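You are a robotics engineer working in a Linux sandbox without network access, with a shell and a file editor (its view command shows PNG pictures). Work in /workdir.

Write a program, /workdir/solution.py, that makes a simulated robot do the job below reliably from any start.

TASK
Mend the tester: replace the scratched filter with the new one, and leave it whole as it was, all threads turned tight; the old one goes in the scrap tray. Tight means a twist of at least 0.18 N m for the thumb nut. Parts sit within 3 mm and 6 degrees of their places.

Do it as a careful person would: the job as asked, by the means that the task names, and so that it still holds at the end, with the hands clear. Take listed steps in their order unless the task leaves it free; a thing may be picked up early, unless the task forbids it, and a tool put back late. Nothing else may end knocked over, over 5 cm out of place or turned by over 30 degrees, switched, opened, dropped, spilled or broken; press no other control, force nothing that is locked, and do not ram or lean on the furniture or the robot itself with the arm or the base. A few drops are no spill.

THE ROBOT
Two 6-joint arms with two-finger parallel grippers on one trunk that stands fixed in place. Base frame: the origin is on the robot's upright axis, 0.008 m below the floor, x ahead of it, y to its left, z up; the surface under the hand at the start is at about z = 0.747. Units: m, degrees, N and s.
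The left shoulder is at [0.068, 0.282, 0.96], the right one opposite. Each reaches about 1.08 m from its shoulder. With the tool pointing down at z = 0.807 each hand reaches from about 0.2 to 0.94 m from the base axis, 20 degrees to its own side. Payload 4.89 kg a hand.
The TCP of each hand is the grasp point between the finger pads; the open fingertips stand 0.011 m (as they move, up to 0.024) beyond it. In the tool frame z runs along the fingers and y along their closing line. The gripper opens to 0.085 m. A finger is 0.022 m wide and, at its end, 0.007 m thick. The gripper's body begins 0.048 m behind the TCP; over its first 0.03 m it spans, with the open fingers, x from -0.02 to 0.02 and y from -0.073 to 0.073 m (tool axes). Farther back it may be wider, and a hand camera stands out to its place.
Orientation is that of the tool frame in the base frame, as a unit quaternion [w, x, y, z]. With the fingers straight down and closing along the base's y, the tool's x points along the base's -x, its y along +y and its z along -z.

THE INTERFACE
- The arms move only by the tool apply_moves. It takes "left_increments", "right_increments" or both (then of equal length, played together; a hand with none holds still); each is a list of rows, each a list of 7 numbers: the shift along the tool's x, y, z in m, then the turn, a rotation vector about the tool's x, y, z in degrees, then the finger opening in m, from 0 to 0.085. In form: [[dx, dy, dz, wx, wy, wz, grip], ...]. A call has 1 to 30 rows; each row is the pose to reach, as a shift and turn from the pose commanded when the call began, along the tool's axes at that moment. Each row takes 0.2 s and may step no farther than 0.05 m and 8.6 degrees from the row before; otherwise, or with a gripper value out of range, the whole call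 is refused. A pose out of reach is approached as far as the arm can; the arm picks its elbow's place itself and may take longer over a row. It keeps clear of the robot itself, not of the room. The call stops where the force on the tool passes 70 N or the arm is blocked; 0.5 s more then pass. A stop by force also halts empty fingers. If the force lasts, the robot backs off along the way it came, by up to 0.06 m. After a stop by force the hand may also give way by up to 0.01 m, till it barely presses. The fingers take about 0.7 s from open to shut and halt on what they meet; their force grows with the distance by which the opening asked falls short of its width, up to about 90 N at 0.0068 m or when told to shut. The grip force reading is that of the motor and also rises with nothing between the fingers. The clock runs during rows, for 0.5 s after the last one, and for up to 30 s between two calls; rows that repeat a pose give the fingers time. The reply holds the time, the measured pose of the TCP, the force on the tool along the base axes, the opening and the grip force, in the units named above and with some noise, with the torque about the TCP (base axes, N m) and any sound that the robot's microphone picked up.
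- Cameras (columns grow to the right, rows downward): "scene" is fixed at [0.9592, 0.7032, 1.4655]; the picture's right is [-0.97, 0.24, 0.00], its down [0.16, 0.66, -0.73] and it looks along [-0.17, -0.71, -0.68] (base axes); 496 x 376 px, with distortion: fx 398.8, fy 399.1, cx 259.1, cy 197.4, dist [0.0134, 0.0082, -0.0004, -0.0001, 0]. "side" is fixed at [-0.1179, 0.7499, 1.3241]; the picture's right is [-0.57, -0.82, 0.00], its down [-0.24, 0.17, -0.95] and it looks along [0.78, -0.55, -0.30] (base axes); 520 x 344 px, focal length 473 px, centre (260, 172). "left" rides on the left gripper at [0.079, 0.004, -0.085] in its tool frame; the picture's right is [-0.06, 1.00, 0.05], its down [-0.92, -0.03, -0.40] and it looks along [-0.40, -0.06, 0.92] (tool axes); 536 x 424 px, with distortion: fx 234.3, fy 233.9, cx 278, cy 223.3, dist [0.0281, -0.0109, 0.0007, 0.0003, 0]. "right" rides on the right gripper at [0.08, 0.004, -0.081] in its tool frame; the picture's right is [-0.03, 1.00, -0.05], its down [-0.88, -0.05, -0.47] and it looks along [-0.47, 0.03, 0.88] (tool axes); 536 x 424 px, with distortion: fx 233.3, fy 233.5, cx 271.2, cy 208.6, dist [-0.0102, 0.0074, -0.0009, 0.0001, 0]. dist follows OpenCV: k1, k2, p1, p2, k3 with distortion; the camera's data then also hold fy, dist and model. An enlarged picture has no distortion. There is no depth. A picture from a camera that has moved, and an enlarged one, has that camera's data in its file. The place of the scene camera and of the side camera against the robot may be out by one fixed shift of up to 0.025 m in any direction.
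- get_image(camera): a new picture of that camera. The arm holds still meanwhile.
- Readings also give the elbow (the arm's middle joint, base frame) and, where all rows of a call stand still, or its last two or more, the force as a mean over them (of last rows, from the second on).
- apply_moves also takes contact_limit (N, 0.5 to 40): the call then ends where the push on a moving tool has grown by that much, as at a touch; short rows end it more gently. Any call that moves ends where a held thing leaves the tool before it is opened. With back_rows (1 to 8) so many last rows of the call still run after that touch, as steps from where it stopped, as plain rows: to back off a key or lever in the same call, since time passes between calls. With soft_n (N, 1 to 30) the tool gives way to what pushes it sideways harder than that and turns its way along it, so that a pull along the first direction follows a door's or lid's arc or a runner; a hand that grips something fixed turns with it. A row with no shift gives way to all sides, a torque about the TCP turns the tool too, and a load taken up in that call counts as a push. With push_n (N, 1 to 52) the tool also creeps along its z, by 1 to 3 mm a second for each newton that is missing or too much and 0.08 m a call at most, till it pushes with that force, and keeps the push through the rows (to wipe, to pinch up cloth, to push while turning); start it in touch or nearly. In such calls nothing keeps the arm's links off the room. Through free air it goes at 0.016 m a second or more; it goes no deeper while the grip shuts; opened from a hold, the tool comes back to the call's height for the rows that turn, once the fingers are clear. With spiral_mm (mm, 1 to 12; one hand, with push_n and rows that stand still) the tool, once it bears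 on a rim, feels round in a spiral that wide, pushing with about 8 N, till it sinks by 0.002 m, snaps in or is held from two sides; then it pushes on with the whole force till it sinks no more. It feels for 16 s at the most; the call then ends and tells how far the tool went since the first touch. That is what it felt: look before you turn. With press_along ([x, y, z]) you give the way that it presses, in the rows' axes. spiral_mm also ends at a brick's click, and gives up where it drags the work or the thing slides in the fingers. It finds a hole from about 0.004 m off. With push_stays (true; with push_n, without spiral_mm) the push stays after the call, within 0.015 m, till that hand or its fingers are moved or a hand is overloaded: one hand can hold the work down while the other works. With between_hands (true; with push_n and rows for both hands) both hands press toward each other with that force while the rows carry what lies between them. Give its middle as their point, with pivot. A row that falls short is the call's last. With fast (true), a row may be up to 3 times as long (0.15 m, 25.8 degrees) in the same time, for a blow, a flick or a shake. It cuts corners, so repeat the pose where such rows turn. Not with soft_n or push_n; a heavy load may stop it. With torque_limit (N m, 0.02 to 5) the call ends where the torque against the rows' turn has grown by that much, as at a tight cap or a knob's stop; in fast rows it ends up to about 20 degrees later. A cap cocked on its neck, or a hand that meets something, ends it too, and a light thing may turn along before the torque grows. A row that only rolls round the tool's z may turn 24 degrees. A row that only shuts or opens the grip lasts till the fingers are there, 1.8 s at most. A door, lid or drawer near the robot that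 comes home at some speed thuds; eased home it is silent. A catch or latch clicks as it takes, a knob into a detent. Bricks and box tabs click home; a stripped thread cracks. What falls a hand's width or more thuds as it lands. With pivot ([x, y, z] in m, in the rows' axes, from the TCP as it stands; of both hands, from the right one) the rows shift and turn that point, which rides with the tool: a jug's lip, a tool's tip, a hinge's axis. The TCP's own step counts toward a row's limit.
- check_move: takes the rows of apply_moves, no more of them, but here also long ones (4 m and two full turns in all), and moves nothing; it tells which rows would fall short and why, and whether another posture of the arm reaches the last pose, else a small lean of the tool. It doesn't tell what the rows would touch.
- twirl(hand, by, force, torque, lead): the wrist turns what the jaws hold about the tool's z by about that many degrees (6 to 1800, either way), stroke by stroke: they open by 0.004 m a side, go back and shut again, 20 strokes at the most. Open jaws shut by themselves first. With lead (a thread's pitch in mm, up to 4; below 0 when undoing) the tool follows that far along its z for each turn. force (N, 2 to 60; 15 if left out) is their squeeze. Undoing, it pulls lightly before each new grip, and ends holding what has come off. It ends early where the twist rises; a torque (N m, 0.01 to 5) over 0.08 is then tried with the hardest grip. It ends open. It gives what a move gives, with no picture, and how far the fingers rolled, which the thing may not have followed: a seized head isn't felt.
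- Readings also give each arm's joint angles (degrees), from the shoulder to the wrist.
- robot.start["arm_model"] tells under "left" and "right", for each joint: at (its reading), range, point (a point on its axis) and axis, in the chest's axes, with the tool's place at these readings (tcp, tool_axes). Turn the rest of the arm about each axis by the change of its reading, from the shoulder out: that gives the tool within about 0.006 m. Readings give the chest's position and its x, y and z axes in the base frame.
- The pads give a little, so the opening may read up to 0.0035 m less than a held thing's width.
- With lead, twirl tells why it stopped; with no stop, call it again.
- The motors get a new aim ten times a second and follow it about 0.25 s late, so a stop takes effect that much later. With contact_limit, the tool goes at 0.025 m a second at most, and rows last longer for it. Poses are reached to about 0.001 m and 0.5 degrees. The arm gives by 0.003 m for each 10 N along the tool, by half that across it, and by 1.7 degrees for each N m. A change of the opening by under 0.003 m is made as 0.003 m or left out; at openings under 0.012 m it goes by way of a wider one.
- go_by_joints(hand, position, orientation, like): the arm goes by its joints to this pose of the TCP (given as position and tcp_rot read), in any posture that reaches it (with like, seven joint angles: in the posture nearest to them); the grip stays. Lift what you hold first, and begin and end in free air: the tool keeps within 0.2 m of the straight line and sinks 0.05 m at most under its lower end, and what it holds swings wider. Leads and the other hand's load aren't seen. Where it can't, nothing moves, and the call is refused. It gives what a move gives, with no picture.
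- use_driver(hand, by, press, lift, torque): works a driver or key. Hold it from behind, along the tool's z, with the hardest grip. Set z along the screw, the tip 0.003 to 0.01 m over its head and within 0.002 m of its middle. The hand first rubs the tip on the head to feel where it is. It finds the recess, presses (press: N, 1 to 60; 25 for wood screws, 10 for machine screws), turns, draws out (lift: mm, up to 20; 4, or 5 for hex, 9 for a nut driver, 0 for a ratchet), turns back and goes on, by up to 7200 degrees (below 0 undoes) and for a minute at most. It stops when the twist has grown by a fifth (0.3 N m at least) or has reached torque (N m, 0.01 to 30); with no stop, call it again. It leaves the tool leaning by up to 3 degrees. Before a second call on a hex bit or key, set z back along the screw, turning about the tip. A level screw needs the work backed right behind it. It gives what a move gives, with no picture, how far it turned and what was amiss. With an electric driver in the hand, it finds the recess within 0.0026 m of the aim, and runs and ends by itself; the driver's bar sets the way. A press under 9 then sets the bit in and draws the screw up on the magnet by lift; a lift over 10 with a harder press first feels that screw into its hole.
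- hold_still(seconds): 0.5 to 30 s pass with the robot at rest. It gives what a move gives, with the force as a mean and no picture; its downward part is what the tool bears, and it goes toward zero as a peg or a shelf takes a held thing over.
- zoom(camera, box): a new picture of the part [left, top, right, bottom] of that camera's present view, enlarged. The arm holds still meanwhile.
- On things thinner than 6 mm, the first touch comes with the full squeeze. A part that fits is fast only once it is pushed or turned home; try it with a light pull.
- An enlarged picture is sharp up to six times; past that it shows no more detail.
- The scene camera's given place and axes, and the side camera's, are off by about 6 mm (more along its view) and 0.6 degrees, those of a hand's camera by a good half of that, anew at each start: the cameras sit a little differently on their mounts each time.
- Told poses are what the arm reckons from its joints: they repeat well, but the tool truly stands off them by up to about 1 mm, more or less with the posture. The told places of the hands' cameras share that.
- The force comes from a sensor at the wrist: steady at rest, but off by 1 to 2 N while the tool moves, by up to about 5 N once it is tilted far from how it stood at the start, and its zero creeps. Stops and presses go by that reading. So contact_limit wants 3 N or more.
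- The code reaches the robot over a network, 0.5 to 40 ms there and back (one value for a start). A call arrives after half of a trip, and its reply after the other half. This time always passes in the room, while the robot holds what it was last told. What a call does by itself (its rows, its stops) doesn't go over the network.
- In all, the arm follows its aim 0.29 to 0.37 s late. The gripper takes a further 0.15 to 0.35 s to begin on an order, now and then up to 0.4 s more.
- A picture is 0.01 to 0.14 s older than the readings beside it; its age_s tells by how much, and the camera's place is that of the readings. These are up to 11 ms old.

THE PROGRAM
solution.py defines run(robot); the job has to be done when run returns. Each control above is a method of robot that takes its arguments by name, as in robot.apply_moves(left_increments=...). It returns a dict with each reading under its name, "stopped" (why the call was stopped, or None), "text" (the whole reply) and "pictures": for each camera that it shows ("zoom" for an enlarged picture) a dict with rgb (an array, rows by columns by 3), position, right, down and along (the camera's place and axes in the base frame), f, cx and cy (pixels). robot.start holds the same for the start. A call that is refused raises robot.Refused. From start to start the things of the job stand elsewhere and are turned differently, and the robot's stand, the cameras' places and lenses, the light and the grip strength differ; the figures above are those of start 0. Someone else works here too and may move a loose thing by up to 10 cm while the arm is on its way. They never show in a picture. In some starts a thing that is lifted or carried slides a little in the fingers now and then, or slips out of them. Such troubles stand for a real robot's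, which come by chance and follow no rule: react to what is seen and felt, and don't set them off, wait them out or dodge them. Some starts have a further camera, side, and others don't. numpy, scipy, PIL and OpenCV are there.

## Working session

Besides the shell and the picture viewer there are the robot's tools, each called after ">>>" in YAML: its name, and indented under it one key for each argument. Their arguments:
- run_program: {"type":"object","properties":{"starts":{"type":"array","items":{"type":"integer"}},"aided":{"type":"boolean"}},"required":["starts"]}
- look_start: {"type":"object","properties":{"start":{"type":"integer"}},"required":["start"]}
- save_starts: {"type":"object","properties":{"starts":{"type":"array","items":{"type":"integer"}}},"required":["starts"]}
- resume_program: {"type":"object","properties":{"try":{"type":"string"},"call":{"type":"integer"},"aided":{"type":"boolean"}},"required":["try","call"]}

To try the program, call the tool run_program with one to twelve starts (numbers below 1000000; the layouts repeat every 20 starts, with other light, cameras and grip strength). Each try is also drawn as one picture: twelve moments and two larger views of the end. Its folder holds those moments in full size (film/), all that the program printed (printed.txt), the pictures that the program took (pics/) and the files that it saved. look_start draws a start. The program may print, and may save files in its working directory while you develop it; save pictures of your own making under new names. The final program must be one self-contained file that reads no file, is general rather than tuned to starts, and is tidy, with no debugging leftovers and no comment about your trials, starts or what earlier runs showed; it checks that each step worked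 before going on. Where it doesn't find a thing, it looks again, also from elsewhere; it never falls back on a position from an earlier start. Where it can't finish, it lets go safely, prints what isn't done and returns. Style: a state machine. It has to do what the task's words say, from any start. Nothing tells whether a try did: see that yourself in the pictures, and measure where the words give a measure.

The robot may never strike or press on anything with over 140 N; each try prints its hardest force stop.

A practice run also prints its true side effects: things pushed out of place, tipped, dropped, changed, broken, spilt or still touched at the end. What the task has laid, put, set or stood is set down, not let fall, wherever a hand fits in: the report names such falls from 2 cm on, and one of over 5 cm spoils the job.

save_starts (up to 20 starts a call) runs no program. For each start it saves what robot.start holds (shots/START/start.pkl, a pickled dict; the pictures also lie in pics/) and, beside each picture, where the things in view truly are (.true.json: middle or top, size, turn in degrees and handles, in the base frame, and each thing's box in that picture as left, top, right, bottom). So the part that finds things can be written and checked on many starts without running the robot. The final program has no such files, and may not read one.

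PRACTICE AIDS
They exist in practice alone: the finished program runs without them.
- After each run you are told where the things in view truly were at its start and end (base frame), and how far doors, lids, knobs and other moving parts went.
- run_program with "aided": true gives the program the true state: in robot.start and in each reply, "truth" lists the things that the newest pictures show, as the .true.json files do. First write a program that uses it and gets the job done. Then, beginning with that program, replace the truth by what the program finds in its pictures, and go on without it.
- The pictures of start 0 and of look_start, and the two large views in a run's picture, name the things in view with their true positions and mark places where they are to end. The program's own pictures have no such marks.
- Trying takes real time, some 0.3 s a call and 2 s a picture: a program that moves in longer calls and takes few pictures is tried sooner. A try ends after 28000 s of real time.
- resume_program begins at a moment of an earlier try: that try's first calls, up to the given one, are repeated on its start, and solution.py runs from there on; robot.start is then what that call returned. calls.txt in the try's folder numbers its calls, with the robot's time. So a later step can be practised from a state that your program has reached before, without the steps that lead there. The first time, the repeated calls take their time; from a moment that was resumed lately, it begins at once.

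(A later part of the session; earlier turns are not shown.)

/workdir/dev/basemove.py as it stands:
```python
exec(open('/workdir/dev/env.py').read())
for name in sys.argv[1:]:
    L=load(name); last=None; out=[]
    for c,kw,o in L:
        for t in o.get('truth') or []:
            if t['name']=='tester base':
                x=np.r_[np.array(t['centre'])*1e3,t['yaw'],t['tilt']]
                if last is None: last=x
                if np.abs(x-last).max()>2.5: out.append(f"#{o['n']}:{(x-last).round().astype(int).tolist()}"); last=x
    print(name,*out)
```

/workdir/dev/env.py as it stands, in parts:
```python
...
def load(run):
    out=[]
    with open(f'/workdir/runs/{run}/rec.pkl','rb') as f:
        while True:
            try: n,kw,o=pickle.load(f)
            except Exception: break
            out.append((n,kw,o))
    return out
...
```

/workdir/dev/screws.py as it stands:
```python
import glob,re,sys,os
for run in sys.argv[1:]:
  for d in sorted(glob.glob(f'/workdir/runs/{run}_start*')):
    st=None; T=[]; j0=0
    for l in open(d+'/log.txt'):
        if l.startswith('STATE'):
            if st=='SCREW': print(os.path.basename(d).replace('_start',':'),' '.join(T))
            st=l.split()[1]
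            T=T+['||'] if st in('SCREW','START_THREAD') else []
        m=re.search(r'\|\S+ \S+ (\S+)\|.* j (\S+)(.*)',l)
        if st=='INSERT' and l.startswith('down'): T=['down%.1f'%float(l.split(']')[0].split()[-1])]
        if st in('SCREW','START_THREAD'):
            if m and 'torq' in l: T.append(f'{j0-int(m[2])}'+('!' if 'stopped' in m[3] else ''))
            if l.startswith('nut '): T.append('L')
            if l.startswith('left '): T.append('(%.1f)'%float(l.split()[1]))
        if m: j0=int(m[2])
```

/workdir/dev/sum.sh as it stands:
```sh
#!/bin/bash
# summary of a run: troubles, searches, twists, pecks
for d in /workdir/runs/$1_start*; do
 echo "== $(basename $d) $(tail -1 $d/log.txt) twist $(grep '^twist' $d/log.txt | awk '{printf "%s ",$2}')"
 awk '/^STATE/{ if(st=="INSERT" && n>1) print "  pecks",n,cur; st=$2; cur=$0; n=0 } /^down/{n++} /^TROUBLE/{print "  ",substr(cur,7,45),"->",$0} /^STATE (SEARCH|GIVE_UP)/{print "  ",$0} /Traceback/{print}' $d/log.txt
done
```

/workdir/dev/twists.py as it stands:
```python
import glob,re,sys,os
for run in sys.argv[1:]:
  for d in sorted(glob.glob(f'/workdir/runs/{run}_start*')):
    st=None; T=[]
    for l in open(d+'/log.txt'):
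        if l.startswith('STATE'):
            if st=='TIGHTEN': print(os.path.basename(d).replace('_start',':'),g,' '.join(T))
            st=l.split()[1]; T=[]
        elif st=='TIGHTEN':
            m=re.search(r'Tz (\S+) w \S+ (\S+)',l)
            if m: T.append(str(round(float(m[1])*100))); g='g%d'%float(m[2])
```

```bash
cd /workdir; bash dev/sum.sh 023 | cut -c1-170; python dev/basemove.py $(ls runs | grep ^023); python dev/twists.py 023; python dev/screws.py 023; python dev/stats.py 023
```

```text
== 023_start100 real time 2071 cpu 37 twist 0.29 0.27 
  pecks 2 STATE INSERT stage plate @354 err [0.4 0.9 0.5] tilt 0
   STATE SEARCH thumb nut @530
== 023_start101 real time 2158 cpu 31 twist 0.26 0.26 
  pecks 2 STATE INSERT eyepiece bridge @419 err [-0.7  0.4  0.3] tilt 0
== 023_start102 real time 1969 cpu 31 twist 0.27 0.26 
  pecks 2 STATE INSERT eyepiece bridge @375 err [ 0.  -0.1 -0.5] tilt 1
== 023_start103 real time 1914 cpu 31 twist 0.27 0.26 
== 023_start104 real time 1902 cpu 31 twist 0.26 0.28 
== 023_start105 real time 2395 cpu 57 twist 0.27 0.3 
   STATE SEARCH scratched filter @286
   LIFT new filter @337 -> TROUBLE the new filter did not come free
   STATE SEARCH new filter @341
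   LIFT new filter @367 -> TROUBLE the new filter did not come free
   STATE SEARCH new filter @371
   INSERT stage plate @428 err [ 0.1 -0.6 -0.6]  -> TROUBLE the stage plate does not go into its place
  pecks 6 STATE INSERT stage plate @428 err [ 0.1 -0.6 -0.6] tilt 0
   STATE SEARCH stage plate @457
  pecks 2 STATE INSERT stage plate @489 err [ 0.5  0.1 -0.4] tilt 0
== 023_start106 real time 2189 cpu 41 twist 0.27 0.28 
   INSERT spacer tube @335 err [-1.2 -1.2  5.8]  -> TROUBLE the spacer tube does not go into its place
  pecks 6 STATE INSERT spacer tube @335 err [-1.2 -1.2  5.8] tilt 4
   STATE SEARCH spacer tube @363
  pecks 2 STATE INSERT eyepiece bridge @440 err [ 0.9 -0.7 -0.6] tilt 0
== 023_start107 real time 1817 cpu 31 twist 0.27 0.27 
== 023_start108 real time 2032 cpu 34 twist 0.28 0.29 
   STATE SEARCH new filter @277
  pecks 2 STATE INSERT thumb nut @513 err [-0.1  0.3 -0.5] tilt 0
== 023_start109 real time 2035 cpu 33 twist 0.27 0.28 
  pecks 2 STATE INSERT stage plate @360 err [-0.4 -0.  -0.1] tilt 0
023_start100 #475:[-1, 3, 0, 0, 0] #514:[3, -1, 0, -3, 0] #516:[3, 0, 0, -3, 0] #519:[3, -1, 0, -3, 0] #521:[2, -1, 0, -3, 0] #524:[3, -1, 0, -3, 0] #583:[1, 0, 0, -3, 0]
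023_start101 #118:[-2, 0, 0, 3, 0] #556:[1, 1, 0, -3, 0]
023_start102
023_start103
023_start104
023_start105 #447:[-1, -4, 0, 0, 0]
023_start106
023_start107 #271:[-3, -2, 1, 1, 0]
023_start108
023_start109
023:100 g54 0 0 -1 -2 8 7 9 8 10 11 11 15 16 19 22 20 25 22 26 15 21 16 24 20 23 25 10 18 31 29 25 30 15
023:100 g54 0 -1 3 -1 9 10 13 13 18 19 21 24 26 28 30 4
023:101 g44 0 0 -2 0 23 26 26 28 20
023:101 g43 1 0 4 0 20 26 27 29 14
023:102 g54 0 -1 -2 -1 10 13 8 11 15 19 9 23 21 26 30 18 33 22
023:102 g53 -1 -2 5 -7 -3 12 17 16 4 21 24 18 25 27 11
023:103 g25 1 1 -2 1 11 8 14 15 15 22 21 22 24 23 29 28 30 12
023:103 g26 1 0 3 3 17 19 23 22 26 27 26 12
023:104 g35 1 2 -1 0 11 13 14 16 17 20 22 23 23 26 28 29 32 27
023:104 g35 2 2 3 1 14 14 17 17 17 19 22 21 17 17 26 26 27 30 31 33 24
023:105 g68 -1 0 2 2 7 6 6 11 11 13 15 13 15 17 17 22 24 27 30 29 22
023:105 g72 0 0 -2 -3 7 7 10 12 14 14 15 20 23 25 23 23 32 30 35 31
023:106 g65 0 0 10 -3 14 13 16 19 21 20 19 27 30 31 19
023:106 g66 -1 -1 11 -2 8 15 19 21 22 27 28 31 8
023:107 g48 0 0 0 1 16 18 20 22 24 27 28 28 16
023:107 g48 0 0 2 10 13 15 16 19 21 23 22 27 28 30 17
023:108 g80 2 2 7 -1 9 14 16 16 17 18 21 23 24 25 30 33 35 22
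023:108 g80 1 3 6 15 20 20 24 28 26 25 32 35 40 24
023:109 g55 -1 -1 -2 -3 9 12 13 16 16 12 18 21 22 18 26 31 30 15
023:109 g55 -1 0 -6 -4 11 16 17 15 22 22 24 28 30 30 16
023:100 down5.0 || 333 336 || L (3.3) 323 (2.6) 121 (1.7) 150 (1.1) 65 (0.9) 150 (0.7) 150 (0.0) 36 (-0.1) 150 (-0.4) 28! L (0.4)
023:100 down5.7 || 333 336 || L (3.4) 334 (2.1) 150 (1.2) 150 (0.8) 36 (0.7) 150 (0.7) 150 (0.1) 36 (0.1) 150 (-0.3) 28! L (1.7)
023:101 down7.8 || 333 336 || L (4.8) 336 (3.6) 336 (3.0) 228 (1.8) 108 (1.4) 150 (0.6) 150 (0.1) 36 (0.2) 150 (0.1) 150 (-0.6) 36 (-0.7) 150 (-1.1) 16! L (-0.0)
023:101 down8.2 || 333 336 || L (5.5) 336 (4.5) 336 (3.4) 336 (1.6) 150 (1.4) 150 (0.8) 36 (0.5) 150 (-0.1) 150 (-0.6) 36 (-0.7) 150 (-1.0) 20! L (1.4)
023:102 down8.9 || -333 -336 || L (5.6) -336 (4.3) -336 (3.1) -259 (2.4) -59 (2.2) -150 (1.8) -150 (1.3) -36 (1.1) -150 (0.8) -150 (0.3) -36 (0.2) -124! L (0.6)
023:102 down8.2 || -333 -336 || L (6.0) -336 (4.9) -336 (4.1) -336 (3.0) -220 (1.8) -116 (1.3) -150 (1.2) -150 (0.5) -36 (0.4) -111! L (-0.2)
023:103 down7.2 || -333 -336 || L (5.0) -336 (3.8) -336 (2.5) -73 (2.2) -150 (1.9) -113 (1.4) -150 (0.9) -150 (0.3) -36 (0.1) -150 (-0.2) -54! L (-0.3)
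023:103 down7.9 || -333 -336 || L (4.8) -336 (3.8) -336 (2.7) -153 (2.2) -150 (1.5) -33 (1.4) -150 (1.0) -150 (0.5) -36 (0.4) -150 (-0.3) -54! L (-0.6)
023:104 down7.0 || 333 336 || L (4.2) 336 (3.1) 246 (2.7) 90 (2.4) 44 (2.1) 151 (1.8) 141 (1.2) 150 (0.2) 150 (-0.4) 36 (-0.5) 25! L (-0.5)
023:104 down7.0 || 333 336 || L (4.7) 336 (3.6) 336 (1.9) 150 (1.4) 150 (0.9) 36 (0.8) 150 (0.2) 150 (-0.3) 36 (-0.5) 29! L (0.0)
023:105 down8.7 || 333 336 || L (6.0) 336 (4.8) 336 (3.2) 279 (2.8) 57 (2.6) 107 (1.7) 150 (1.1) 80 (0.8) 150 (0.4) 150 (-0.1) 36 (-0.2) 57! L (-0.6)
023:105 down8.6 || 333 336 || L (5.4) 336 (4.3) 336 (3.0) 238 (1.8) 98 (1.5) 150 (1.4) 150 (0.8) 36 (0.7) 150 (0.1) 150 (-0.4) 36 (-0.5) 62! L (0.5)
023:106 down8.4 || -333 -336 || L (6.6) -336 (5.5) -336 (4.4) -336 (3.4) -336 (2.1) -150 (1.6) -150 (1.2) -36 (1.1) -150 (0.7) -35! L (0.0)
023:106 down8.6 || -333 -336 || L (6.2) -336 (4.9) -336 (3.9) -336 (2.7) -142 (2.0) -149 (1.8) -45 (1.6) -150 (0.9) -150 (0.4) -36 (0.3) -150 (-0.2) -39! L (0.4)
023:107 down6.5 || 333 336 || L (4.2) 336 (2.7) 153 (2.4) 67 (2.1) 116 (1.6) 150 (1.3) 150 (0.7) 36 (0.6) 150 (0.2) 150 (-0.5) 9! L (0.2)
023:107 down7.0 || 333 336 || L (4.3) 336 (3.2) 303 (2.1) 33 (2.0) 150 (1.1) 150 (0.3) 36 (0.3) 150 (0.1) 144! L (0.2)
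023:108 down7.1 || 333 337 || L (4.7) 336 (3.7) 336 (2.3) 150 (1.8) 150 (1.3) 36 (1.3) 150 (0.6) 150 (-0.0) 36 (-0.2) 150 (-0.4) 116! L (0.0)
023:108 down7.9 || 333 336 || L (4.7) 336 (3.5) 336 (2.5) 86 (2.0) 150 (1.6) 100 (1.0) 150 (1.2) 150 (0.7) 36 (0.5) 150 (-0.3) 139! L (-0.2)
023:109 down6.7 || 333 336 || L (3.2) 279 (2.4) 48 (2.2) 150 (1.6) 150 (1.1) 36 (1.0) 150 (-0.2) 150 (-0.5) 36 (-0.6) 150 (-0.4) 36! L (0.1)
023:109 down6.3 || 334 336 || L (4.3) 336 (2.9) 203 (2.0) 133 (1.5) 150 (1.0) 150 (0.3) 36 (0.2) 150 (-0.5) 30! L (-0.2)
board 20 med 0.78 | 0.64(023:104) 0.67(023:104) 0.67(023:108) 0.68(023:109)
calibrated 16 med 0.85 | 0.78(023:109) 0.81(023:103) 0.83(023:104) 0.84(023:100)
check eyepiece bridge 40 med 0.87 | 0.76(023:109#425A p1.0 s0.79) 0.79(023:109#174V p0.97 s0.98) 0.8(023:109#155A p0.98 s0.74) 0.81(023:100#420A p0.98 s0.79)
check new filter 23 med 0.79 | 0.07(023:108#277A p0.55 s1.0) 0.69(023:105#413V p1.0 s1.0) 0.7(023:105#362A p0.91 s1.0) 0.72(023:107#293A p0.96 s1.0)
check scrap tray 10 med 0.78 | 0.64(023:105#325V p0.69 s0.97) 0.68(023:103#276V p0.66 s0.95) 0.7(023:107#289V p0.74 s0.95) 0.74(023:102#263V p0.94 s0.99)
check scratched filter 29 med 0.78 | 0.11(023:105#286A p0.74 s1.0) 0.71(023:105#273V p0.9 s1.0) 0.71(023:109#300A p0.86 s1.0) 0.72(023:100#312V p0.75 s1.0)
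check spacer tube 80 med 0.92 | 0.78(023:109#199V p0.78 s1.0) 0.8(023:108#215V p0.93 s1.0) 0.81(023:108#350A p0.92 s1.0) 0.82(023:106#322A p0.91 s1.0)
check stage plate 40 med 0.91 | 0.77(023:102#228V p0.94 s0.98) 0.82(023:102#291A p0.95 s0.97) 0.85(023:101#238V p0.97 s0.97) 0.85(023:109#246V p0.99 s0.97)
check thumb nut 79 med 0.93 | 0.82(023:102#21A p0.97 s0.74) 0.85(023:109#21A p1.0 s0.74) 0.87(023:106#21A p0.94 s0.71) 0.88(023:106#79V p1.0 s1.0)
hold bridge 20 med 0.89 | 0.81(023:104#396) 0.82(023:109#436) 0.84(023:107#159) 0.85(023:107#402)
hold filter 30 med 0.71 | 0.55(023:109#273) 0.62(023:106#280) 0.64(023:100#270) 0.67(023:102#276)
hold nut 40 med 0.97 | 0.9(023:105#136) 0.93(023:104#72) 0.93(023:108#135) 0.95(023:101#520)
hold plate 23 med 0.82 | 0.64(023:105#451) 0.66(023:109#360) 0.75(023:107#330) 0.76(023:104#230)
hold tube 43 med 0.95 | 0.71(023:106#332) 0.74(023:100#212) 0.82(023:108#208) 0.84(023:106#392)
nut 60 med 0.98 | 0.53(023:101#564) 0.89(023:100#597) 0.91(023:108#533) 0.92(023:109#572)
seek_tester 11 med 0.55 | 0.35(023:109) 0.44(023:105) 0.44(023:106) 0.51(023:104)
tester APPROACH 70 med 0.83 | 0.73(023:108#83nut) 0.74(023:100#87nut) 0.75(023:104#146bridge) 0.76(023:109#87nut)
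tester INSERT 72 med 0.84 | 0.61(023:100#562nut) 0.68(023:104#500nut) 0.69(023:101#521nut) 0.71(023:105#592nut)
tester VERIFY 70 med 0.82 | 0.14(023:100#530nut) 0.63(023:109#591nut) 0.66(023:100#617nut) 0.69(023:104#563nut)
track bridge 65 med 0.8 | 0.52(023:109#332 p0.96) 0.56(023:102#341 p0.96) 0.62(023:109#376 p1.0) 0.63(023:107#329 p0.99)
track filter 48 med 0.75 | 0.49(023:106#194 p0.99) 0.6(023:103#242 p1.0) 0.61(023:109#249 p1.0) 0.63(023:104#170 p0.9)
track nut 222 med 0.87 | 0.56(023:102#327 p0.75) 0.56(023:109#332 p1.0) 0.59(023:102#183 p0.72) 0.62(023:104#249 p0.99)
track plate 5 med 0.75 | 0.7(023:101#241 p1.0) 0.7(023:109#332 p1.0) 0.75(023:107#250 p0.93) 0.77(023:107#302 p0.94)
track tray 44 med 0.71 | 0.59(023:105#540 p0.59) 0.6(023:107#194 p0.84) 0.62(023:104#193 p0.92) 0.62(023:105#171 p0.66)
track tube 104 med 0.69 | 0.35(023:105#219 p0.84) 0.35(023:105#488 p0.83) 0.36(023:102#301 p0.81) 0.38(023:109#278 p0.85)
twist 20 med 0.27 | 0.26(023:101#500) 0.26(023:101#572) 0.26(023:102#542) 0.26(023:103#547)
```

```bash
cd /workdir && awk '/#49[3-9] |#5[0-3][0-9] /' runs/023_start100/log.txt | cut -c1-130 | head -42; python - <<'EOF'
exec(open('/workdir/dev/env.py').read())
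for c,kw,o in load('023_start100'):
    if 494<=o['n']<=530 or 580<=o['n']<=616:
        T=o.get('truth') or []
        print(o['n'],[(t['yaw'],t['tilt']) for t in T if t['name']=='tester base'],[t['yaw'] for t in T if t['name']=='thumb nut'],end=' ; ')
EOF
echo; for f in runs/023_*/log.txt; do grep -h "\[0.0 0.0 7.0|" $f | sed 's/.*F \(\S* \S* \S*\) Tz.* w \S* \(\S*\) .*/\1 g\2/' | tr '\n' '|'; echo; done
```

```text
   #493 zoom left [217, 218, 324, 303]
   #494 t=827.8 l n=1 [0.0 0.0 0.0|0 0 0|33.4] 865.1 57.7 891.5 F -0.34 0.09 0.93 Tz 0.0 w 33.6 0.0 j -10
   #495 t=828.6 l n=1 [0.0 0.0 0.0|0 0 0|33.4] 865.1 57.7 891.6 F -0.32 0.08 0.93 Tz 0.0 w 33.6 0.0 j -10
   #496 t=830.5 l n=1 [0.0 0.0 0.0|0 0 0|16.4] 865.1 57.7 891.6 F -0.27 0.05 1.03 Tz -0.01 w 24.8 55.0 j -10
   #497 t=831.5 l n=2 [0.0 0.0 7.0|0 0 0|16.4] 865.0 57.7 891.6 F -2.0 0.8 12.9 Tz -0.02 w 24.8 54.7 j -10
   #498 t=832.3 l n=1 [0.0 0.0 0.0|0 0 2|16.4] 865.0 57.7 891.6 F -2.3 1.1 12.4 Tz 0.08 w 24.8 54.5 j -11
   #499 t=833.0 l n=1 [0.0 0.0 0.0|0 0 2|16.4] 865.1 57.7 891.6 F -3.1 1.4 11.5 Tz 0.07 w 24.4 54.8 j -12
   #500 t=833.9 l n=1 [0.0 0.0 0.0|0 0 2|16.4] 865.1 57.7 891.5 F -2.6 1.4 11.3 Tz 0.09 w 24.4 54.3 j -14
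   #501 t=834.7 l n=1 [0.0 0.0 0.0|0 0 2|16.4] 865.1 57.6 891.5 F -3.2 1.0 11.9 Tz 0.08 w 24.4 54.4 j -15
   #502 t=835.5 l n=1 [0.0 0.0 0.0|0 0 2|16.4] 865.1 57.7 891.5 F -2.9 1.3 12.4 Tz 0.1 w 24.4 54.1 j -16
   #503 t=836.2 l n=1 [0.0 0.0 0.0|0 0 2|16.4] 865.1 57.6 891.5 F -2.7 1.0 11.5 Tz 0.11 w 24.4 53.8 j -18
   #504 t=837.0 l n=1 [0.0 0.0 0.0|0 0 2|16.4] 865.2 57.6 891.4 F -3.1 0.6 11.9 Tz 0.11 w 24.4 54.4 j -20
   #505 t=837.8 l n=1 [0.0 0.0 0.0|0 0 2|16.4] 865.2 57.6 891.4 F -3.2 1.5 11.6 Tz 0.15 w 24.4 54.2 j -21
   #506 t=838.6 l n=1 [0.0 0.0 0.0|0 0 2|16.4] 865.3 57.6 891.4 F -2.9 1.1 11.5 Tz 0.16 w 24.4 54.1 j -23
   #507 t=839.3 l n=1 [0.0 0.0 0.0|0 0 2|16.4] 865.2 57.6 891.4 F -2.4 0.8 11.9 Tz 0.19 w 24.4 53.9 j -24
   #508 t=840.1 l n=1 [0.0 0.0 0.0|0 0 2|16.4] 865.3 57.6 891.3 F -2.4 1.1 11.4 Tz 0.22 w 24.4 53.9 j -26
   #509 t=840.9 l n=1 [0.0 0.0 0.0|0 0 2|16.4] 865.3 57.6 891.3 F -2.9 1.0 11.6 Tz 0.2 w 24.4 53.9 j -27
   #510 t=841.7 l n=1 [0.0 0.0 0.0|0 0 2|16.4] 865.3 57.6 891.3 F -2.6 0.9 11.9 Tz 0.25 w 24.4 54.3 j -28
   #511 t=842.4 l n=1 [0.0 0.0 0.0|0 0 2|16.4] 865.6 57.9 891.3 F -2.2 1.5 11.9 Tz 0.22 w 24.4 54.1 j -30
   #512 t=843.2 l n=1 [0.0 0.0 0.0|0 0 2|16.4] 865.5 57.9 891.2 F -2.3 1.2 12.0 Tz 0.26 w 24.4 54.0 j -32
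   #513 t=844.0 l n=1 [0.0 0.0 0.0|0 0 2|16.4] 865.7 58.1 891.2 F -2.7 1.3 11.4 Tz 0.15 w 24.4 54.5 j -33
   #514 t=844.8 l n=1 [0.0 0.0 0.0|0 0 2|16.4] 865.6 57.9 891.2 F -0.3 1.1 11.9 Tz 0.21 w 24.4 54.4 j -34
   #515 t=845.5 l n=1 [0.0 0.0 0.0|0 0 2|16.4] 865.9 58.4 891.2 F -1.5 2.5 12.3 Tz 0.16 w 24.4 54.5 j -36
   #516 t=846.3 l n=1 [0.0 0.0 0.0|0 0 2|16.4] 866.0 58.3 891.1 F -1.3 2.0 11.9 Tz 0.24 w 24.4 53.9 j -38
   #517 t=847.1 l n=1 [0.0 0.0 0.0|0 0 2|16.4] 866.2 58.3 891.1 F -0.6 2.3 11.8 Tz 0.2 w 24.4 53.9 j -39
   #518 t=847.9 l n=1 [0.0 0.0 0.0|0 0 2|16.4] 866.0 57.9 891.1 F -0.6 0.7 11.4 Tz 0.23 w 24.4 54.0 j -40
   #519 t=848.6 l n=1 [0.0 0.0 0.0|0 0 2|16.4] 865.7 57.7 891.3 F 0.7 0.0 11.6 Tz 0.25 w 24.4 54.0 j -42
   #520 t=849.5 l n=1 [0.0 0.0 0.0|0 0 2|16.4] 865.8 58.0 891.3 F 3.4 0.0 9.7 Tz 0.1 w 24.4 54.5 j -44
   #521 t=850.3 l n=1 [0.0 0.0 0.0|0 0 2|16.4] 865.7 57.7 891.2 F 0.4 0.5 9.6 Tz 0.18 w 24.4 54.1 j -45
   #522 t=851.1 l n=1 [0.0 0.0 0.0|0 0 2|16.4] 865.6 57.7 891.2 F -0.4 -0.4 9.2 Tz 0.31 w 24.4 54.5 j -47
   #523 t=851.8 l n=1 [0.0 0.0 0.0|0 0 2|16.4] 865.8 57.9 891.2 F -2.1 0.9 8.8 Tz 0.29 w 24.4 54.4 j -48
   #524 t=852.6 l n=1 [0.0 0.0 0.0|0 0 2|16.4] 865.6 57.6 891.2 F 0.2 1.2 9.3 Tz 0.25 w 24.4 54.4 j -50
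   #525 t=853.4 l n=1 [0.0 0.0 0.0|0 0 2|16.4] 865.6 57.7 891.2 F 0.0 -0.4 9.9 Tz 0.3 w 24.4 54.4 j -51
   #526 t=854.4 l n=2 [0.0 0.0 -6.0|0 0 0|16.4] 865.8 57.7 891.2 F -1.3 0.8 3.0 Tz 0.15 w 24.4 54.2 j -51
   #527 t=855.4 l n=1 [0.0 0.0 0.0|0 0 0|33.4] 864.9 58.1 891.1 F -0.24 0.34 0.54 Tz 0.0 w 33.2 0.0 j -52
   #528 t=856.5 l n=3 [0.0 0.0 -16.2|0 0 0|33.4] 864.8 58.0 906.6 F -0.1 -0.3 -0.3 Tz -0.01 w 33.2 0.0 j -52
   #529 t=858.1 l n=5 [0.0 0.1 -25.0|0 0 0|33.4] 865.1 57.7 931.8 F 0.13 -0.29 -0.39 Tz -0.03 w 33.2 0.0 j -52
   #530 zoom left [162, 0, 505, 271]
   #531 t=863.7 l n=24 [55.7 37.6 -5.3|0 0 -155|33.4] 878.0 123.5 937.3 F -0.21 0.14 0.06 Tz 0.01 w 33.2 0.0 j 99
   #532 get_image left
   #533 t=867.7 l n=17 [-112.3 59.7 -40.0|0 -0 100|33.4] 821.5 238.0 976.8 F -0.06 -0.02 0.02 Tz -0.01 w 33.2 0.1 j -8
   #534 get_image left
494 [(-102.0, 0)] [43.0, -103.0] ; 495 [(-102.0, 0)] [43.0, -103.0] ; 496 [(-102.0, 0)] [43.0, -103.0] ; 497 [(-102.0, 0)] [43.0, -103.0] ; 498 [(-102.0, 0)] [43.0, -104.0] ; 499 [(-102.0, 0)] [43.0, -105.0] ; 500 [(-102.0, 0)] [43.0, -106.0] ; 501 [(-102.0, 0)] [43.0, -108.0] ; 502 [(-102.0, 0)] [43.0, -109.0] ; 503 [(-102.0, 0)] [43.0, -111.0] ; 504 [(-102.0, 0)] [43.0, -112.0] ; 505 [(-102.0, 0)] [43.0, -113.0] ; 506 [(-102.0, 0)] [43.0, -114.0] ; 507 [(-102.0, 0)] [43.0, -116.0] ; 508 [(-102.0, 0)] [43.0, -117.0] ; 509 [(-102.0, 0)] [43.0, -118.0] ; 510 [(-102.0, 0)] [43.0, -119.0] ; 511 [(-103.0, 0)] [43.0, -121.0] ; 512 [(-103.0, 0)] [43.0, -122.0] ; 513 [(-103.0, 0)] [43.0, -123.0] ; 514 [(-104.0, 0)] [43.0, -124.0] ; 515 [(-106.0, 0)] [43.0, -126.0] ; 516 [(-107.0, 0)] [43.0, -128.0] ; 517 [(-108.0, 0)] [43.0, -129.0] ; 518 [(-109.0, 0)] [43.0, -130.0] ; 519 [(-110.0, 0)] [43.0, -132.0] ; 520 [(-112.0, 0)] [43.0, -133.0] ; 521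 [(-113.0, 0)] [43.0, -134.0] ; 522 [(-113.0, 0)] [43.0, -136.0] ; 523 [(-114.0, 0)] [43.0, -137.0] ; 524 [(-116.0, 0)] [43.0, -139.0] ; 525 [(-117.0, 0)] [43.0, -140.0] ; 526 [(-117.0, 0)] [43.0, -140.0] ; 527 [(-117.0, 0)] [43.0, -141.0] ; 528 [(-117.0, 0)] [43.0, -141.0] ; 529 [(-117.0, 0)] [43.0, -141.0] ; 530 [(-117.0, 0)] [43.0, -141.0] ; 580 [(-118.0, 0)] [-53.0, -141.0] ; 581 [(-118.0, 0)] [-53.0, -141.0] ; 582 [(-118.0, 0)] [-53.0, -141.0] ; 583 [(-119.0, 0)] [157.0, -142.0] ; 584 [(-119.0, 0)] [7.0, -142.0] ; 585 [(-119.0, 0)] [-29.0, -142.0] ; 586 [(-119.0, 0)] [-29.0, -142.0] ; 587 [(-119.0, 0)] [-29.0, -142.0] ; 588 [(-119.0, 0)] [-29.0, -142.0] ; 589 [(-119.0, 0)] [-179.0, -142.0] ; 590 [(-119.0, 0)] [31.0, -142.0] ; 591 [(-119.0, 0)] [-5.0, -142.0] ; 592 [(-119.0, 0)] [-5.0, -142.0] ; 593 [(-119.0, 0)] [-5.0, -142.0] ; 594 [(-119.0, 0)] [-5.0, -142.0] ; 595 [(-119.0, 0)] [-155.0, -142.0] ; 596 [(-119.0, 0)] [177.0, -142.0] ; 597 [(-119.0, 0)] [177.0, -142.0] ; 598 [(-119.0, 0)] [177.0, -142.0] ; 599 [(-119.0, 0)] [177.0, -142.0] ; 600 [(-119.0, 0)] [177.0, -142.0] ; 601 [(-119.0, 0)] [177.0, -142.0] ; 602 [(-119.0, 0)] [175.0, -142.0] ; 603 [(-119.0, 0)] [174.0, -142.0] ; 604 [(-119.0, 0)] [173.0, -142.0] ; 605 [(-119.0, 0)] [171.0, -142.0] ; 606 [(-119.0, 0)] [170.0, -142.0] ; 607 [(-119.0, 0)] [169.0, -142.0] ; 608 [(-119.0, 0)] [167.0, -142.0] ; 609 [(-119.0, 0)] [166.0, -142.0] ; 610 [(-119.0, 0)] [164.0, -142.0] ; 611 [(-119.0, 0)] [163.0, -142.0] ; 612 [(-119.0, 0)] [162.0, -142.0] ; 613 [(-119.0, 0)] [161.0, -143.0] ; 614 [(-119.0, 0)] [161.0, -143.0] ; 615 [(-119.0, 0)] [161.0, -143.0] ; 616 [(-119.0, 0)] [161.0, -143.0] ; 
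-2.0 0.8 12.9 g54.7|-0.2 0.2 11.7 g54.7|
-1.3 1.2 12.0 g44.1|-3.9 2.3 12.4 g44.4|
-4.5 -1.0 16.9 g53.9|-4.0 -2.7 15.4 g53.8|
-3.2 -0.5 14.6 g26.5|-2.6 -1.0 12.1 g26.7|
-3.5 1.5 13.3 g30.2|-3.2 1.4 13.3 g37.0|
1.5 0.1 12.1 g69.0|-3.1 0.3 13.4 g72.5|
-3.1 -3.1 14.1 g66.1|-3.7 -2.4 13.6 g66.7|
-3.0 1.2 13.2 g48.5|-3.7 0.8 11.8 g48.7|
-2.5 1.5 14.0 g80.5|-4.7 0.7 15.6 g80.2|
-0.5 -0.1 11.1 g55.4|-1.9 0.6 11.9 g54.5|
```

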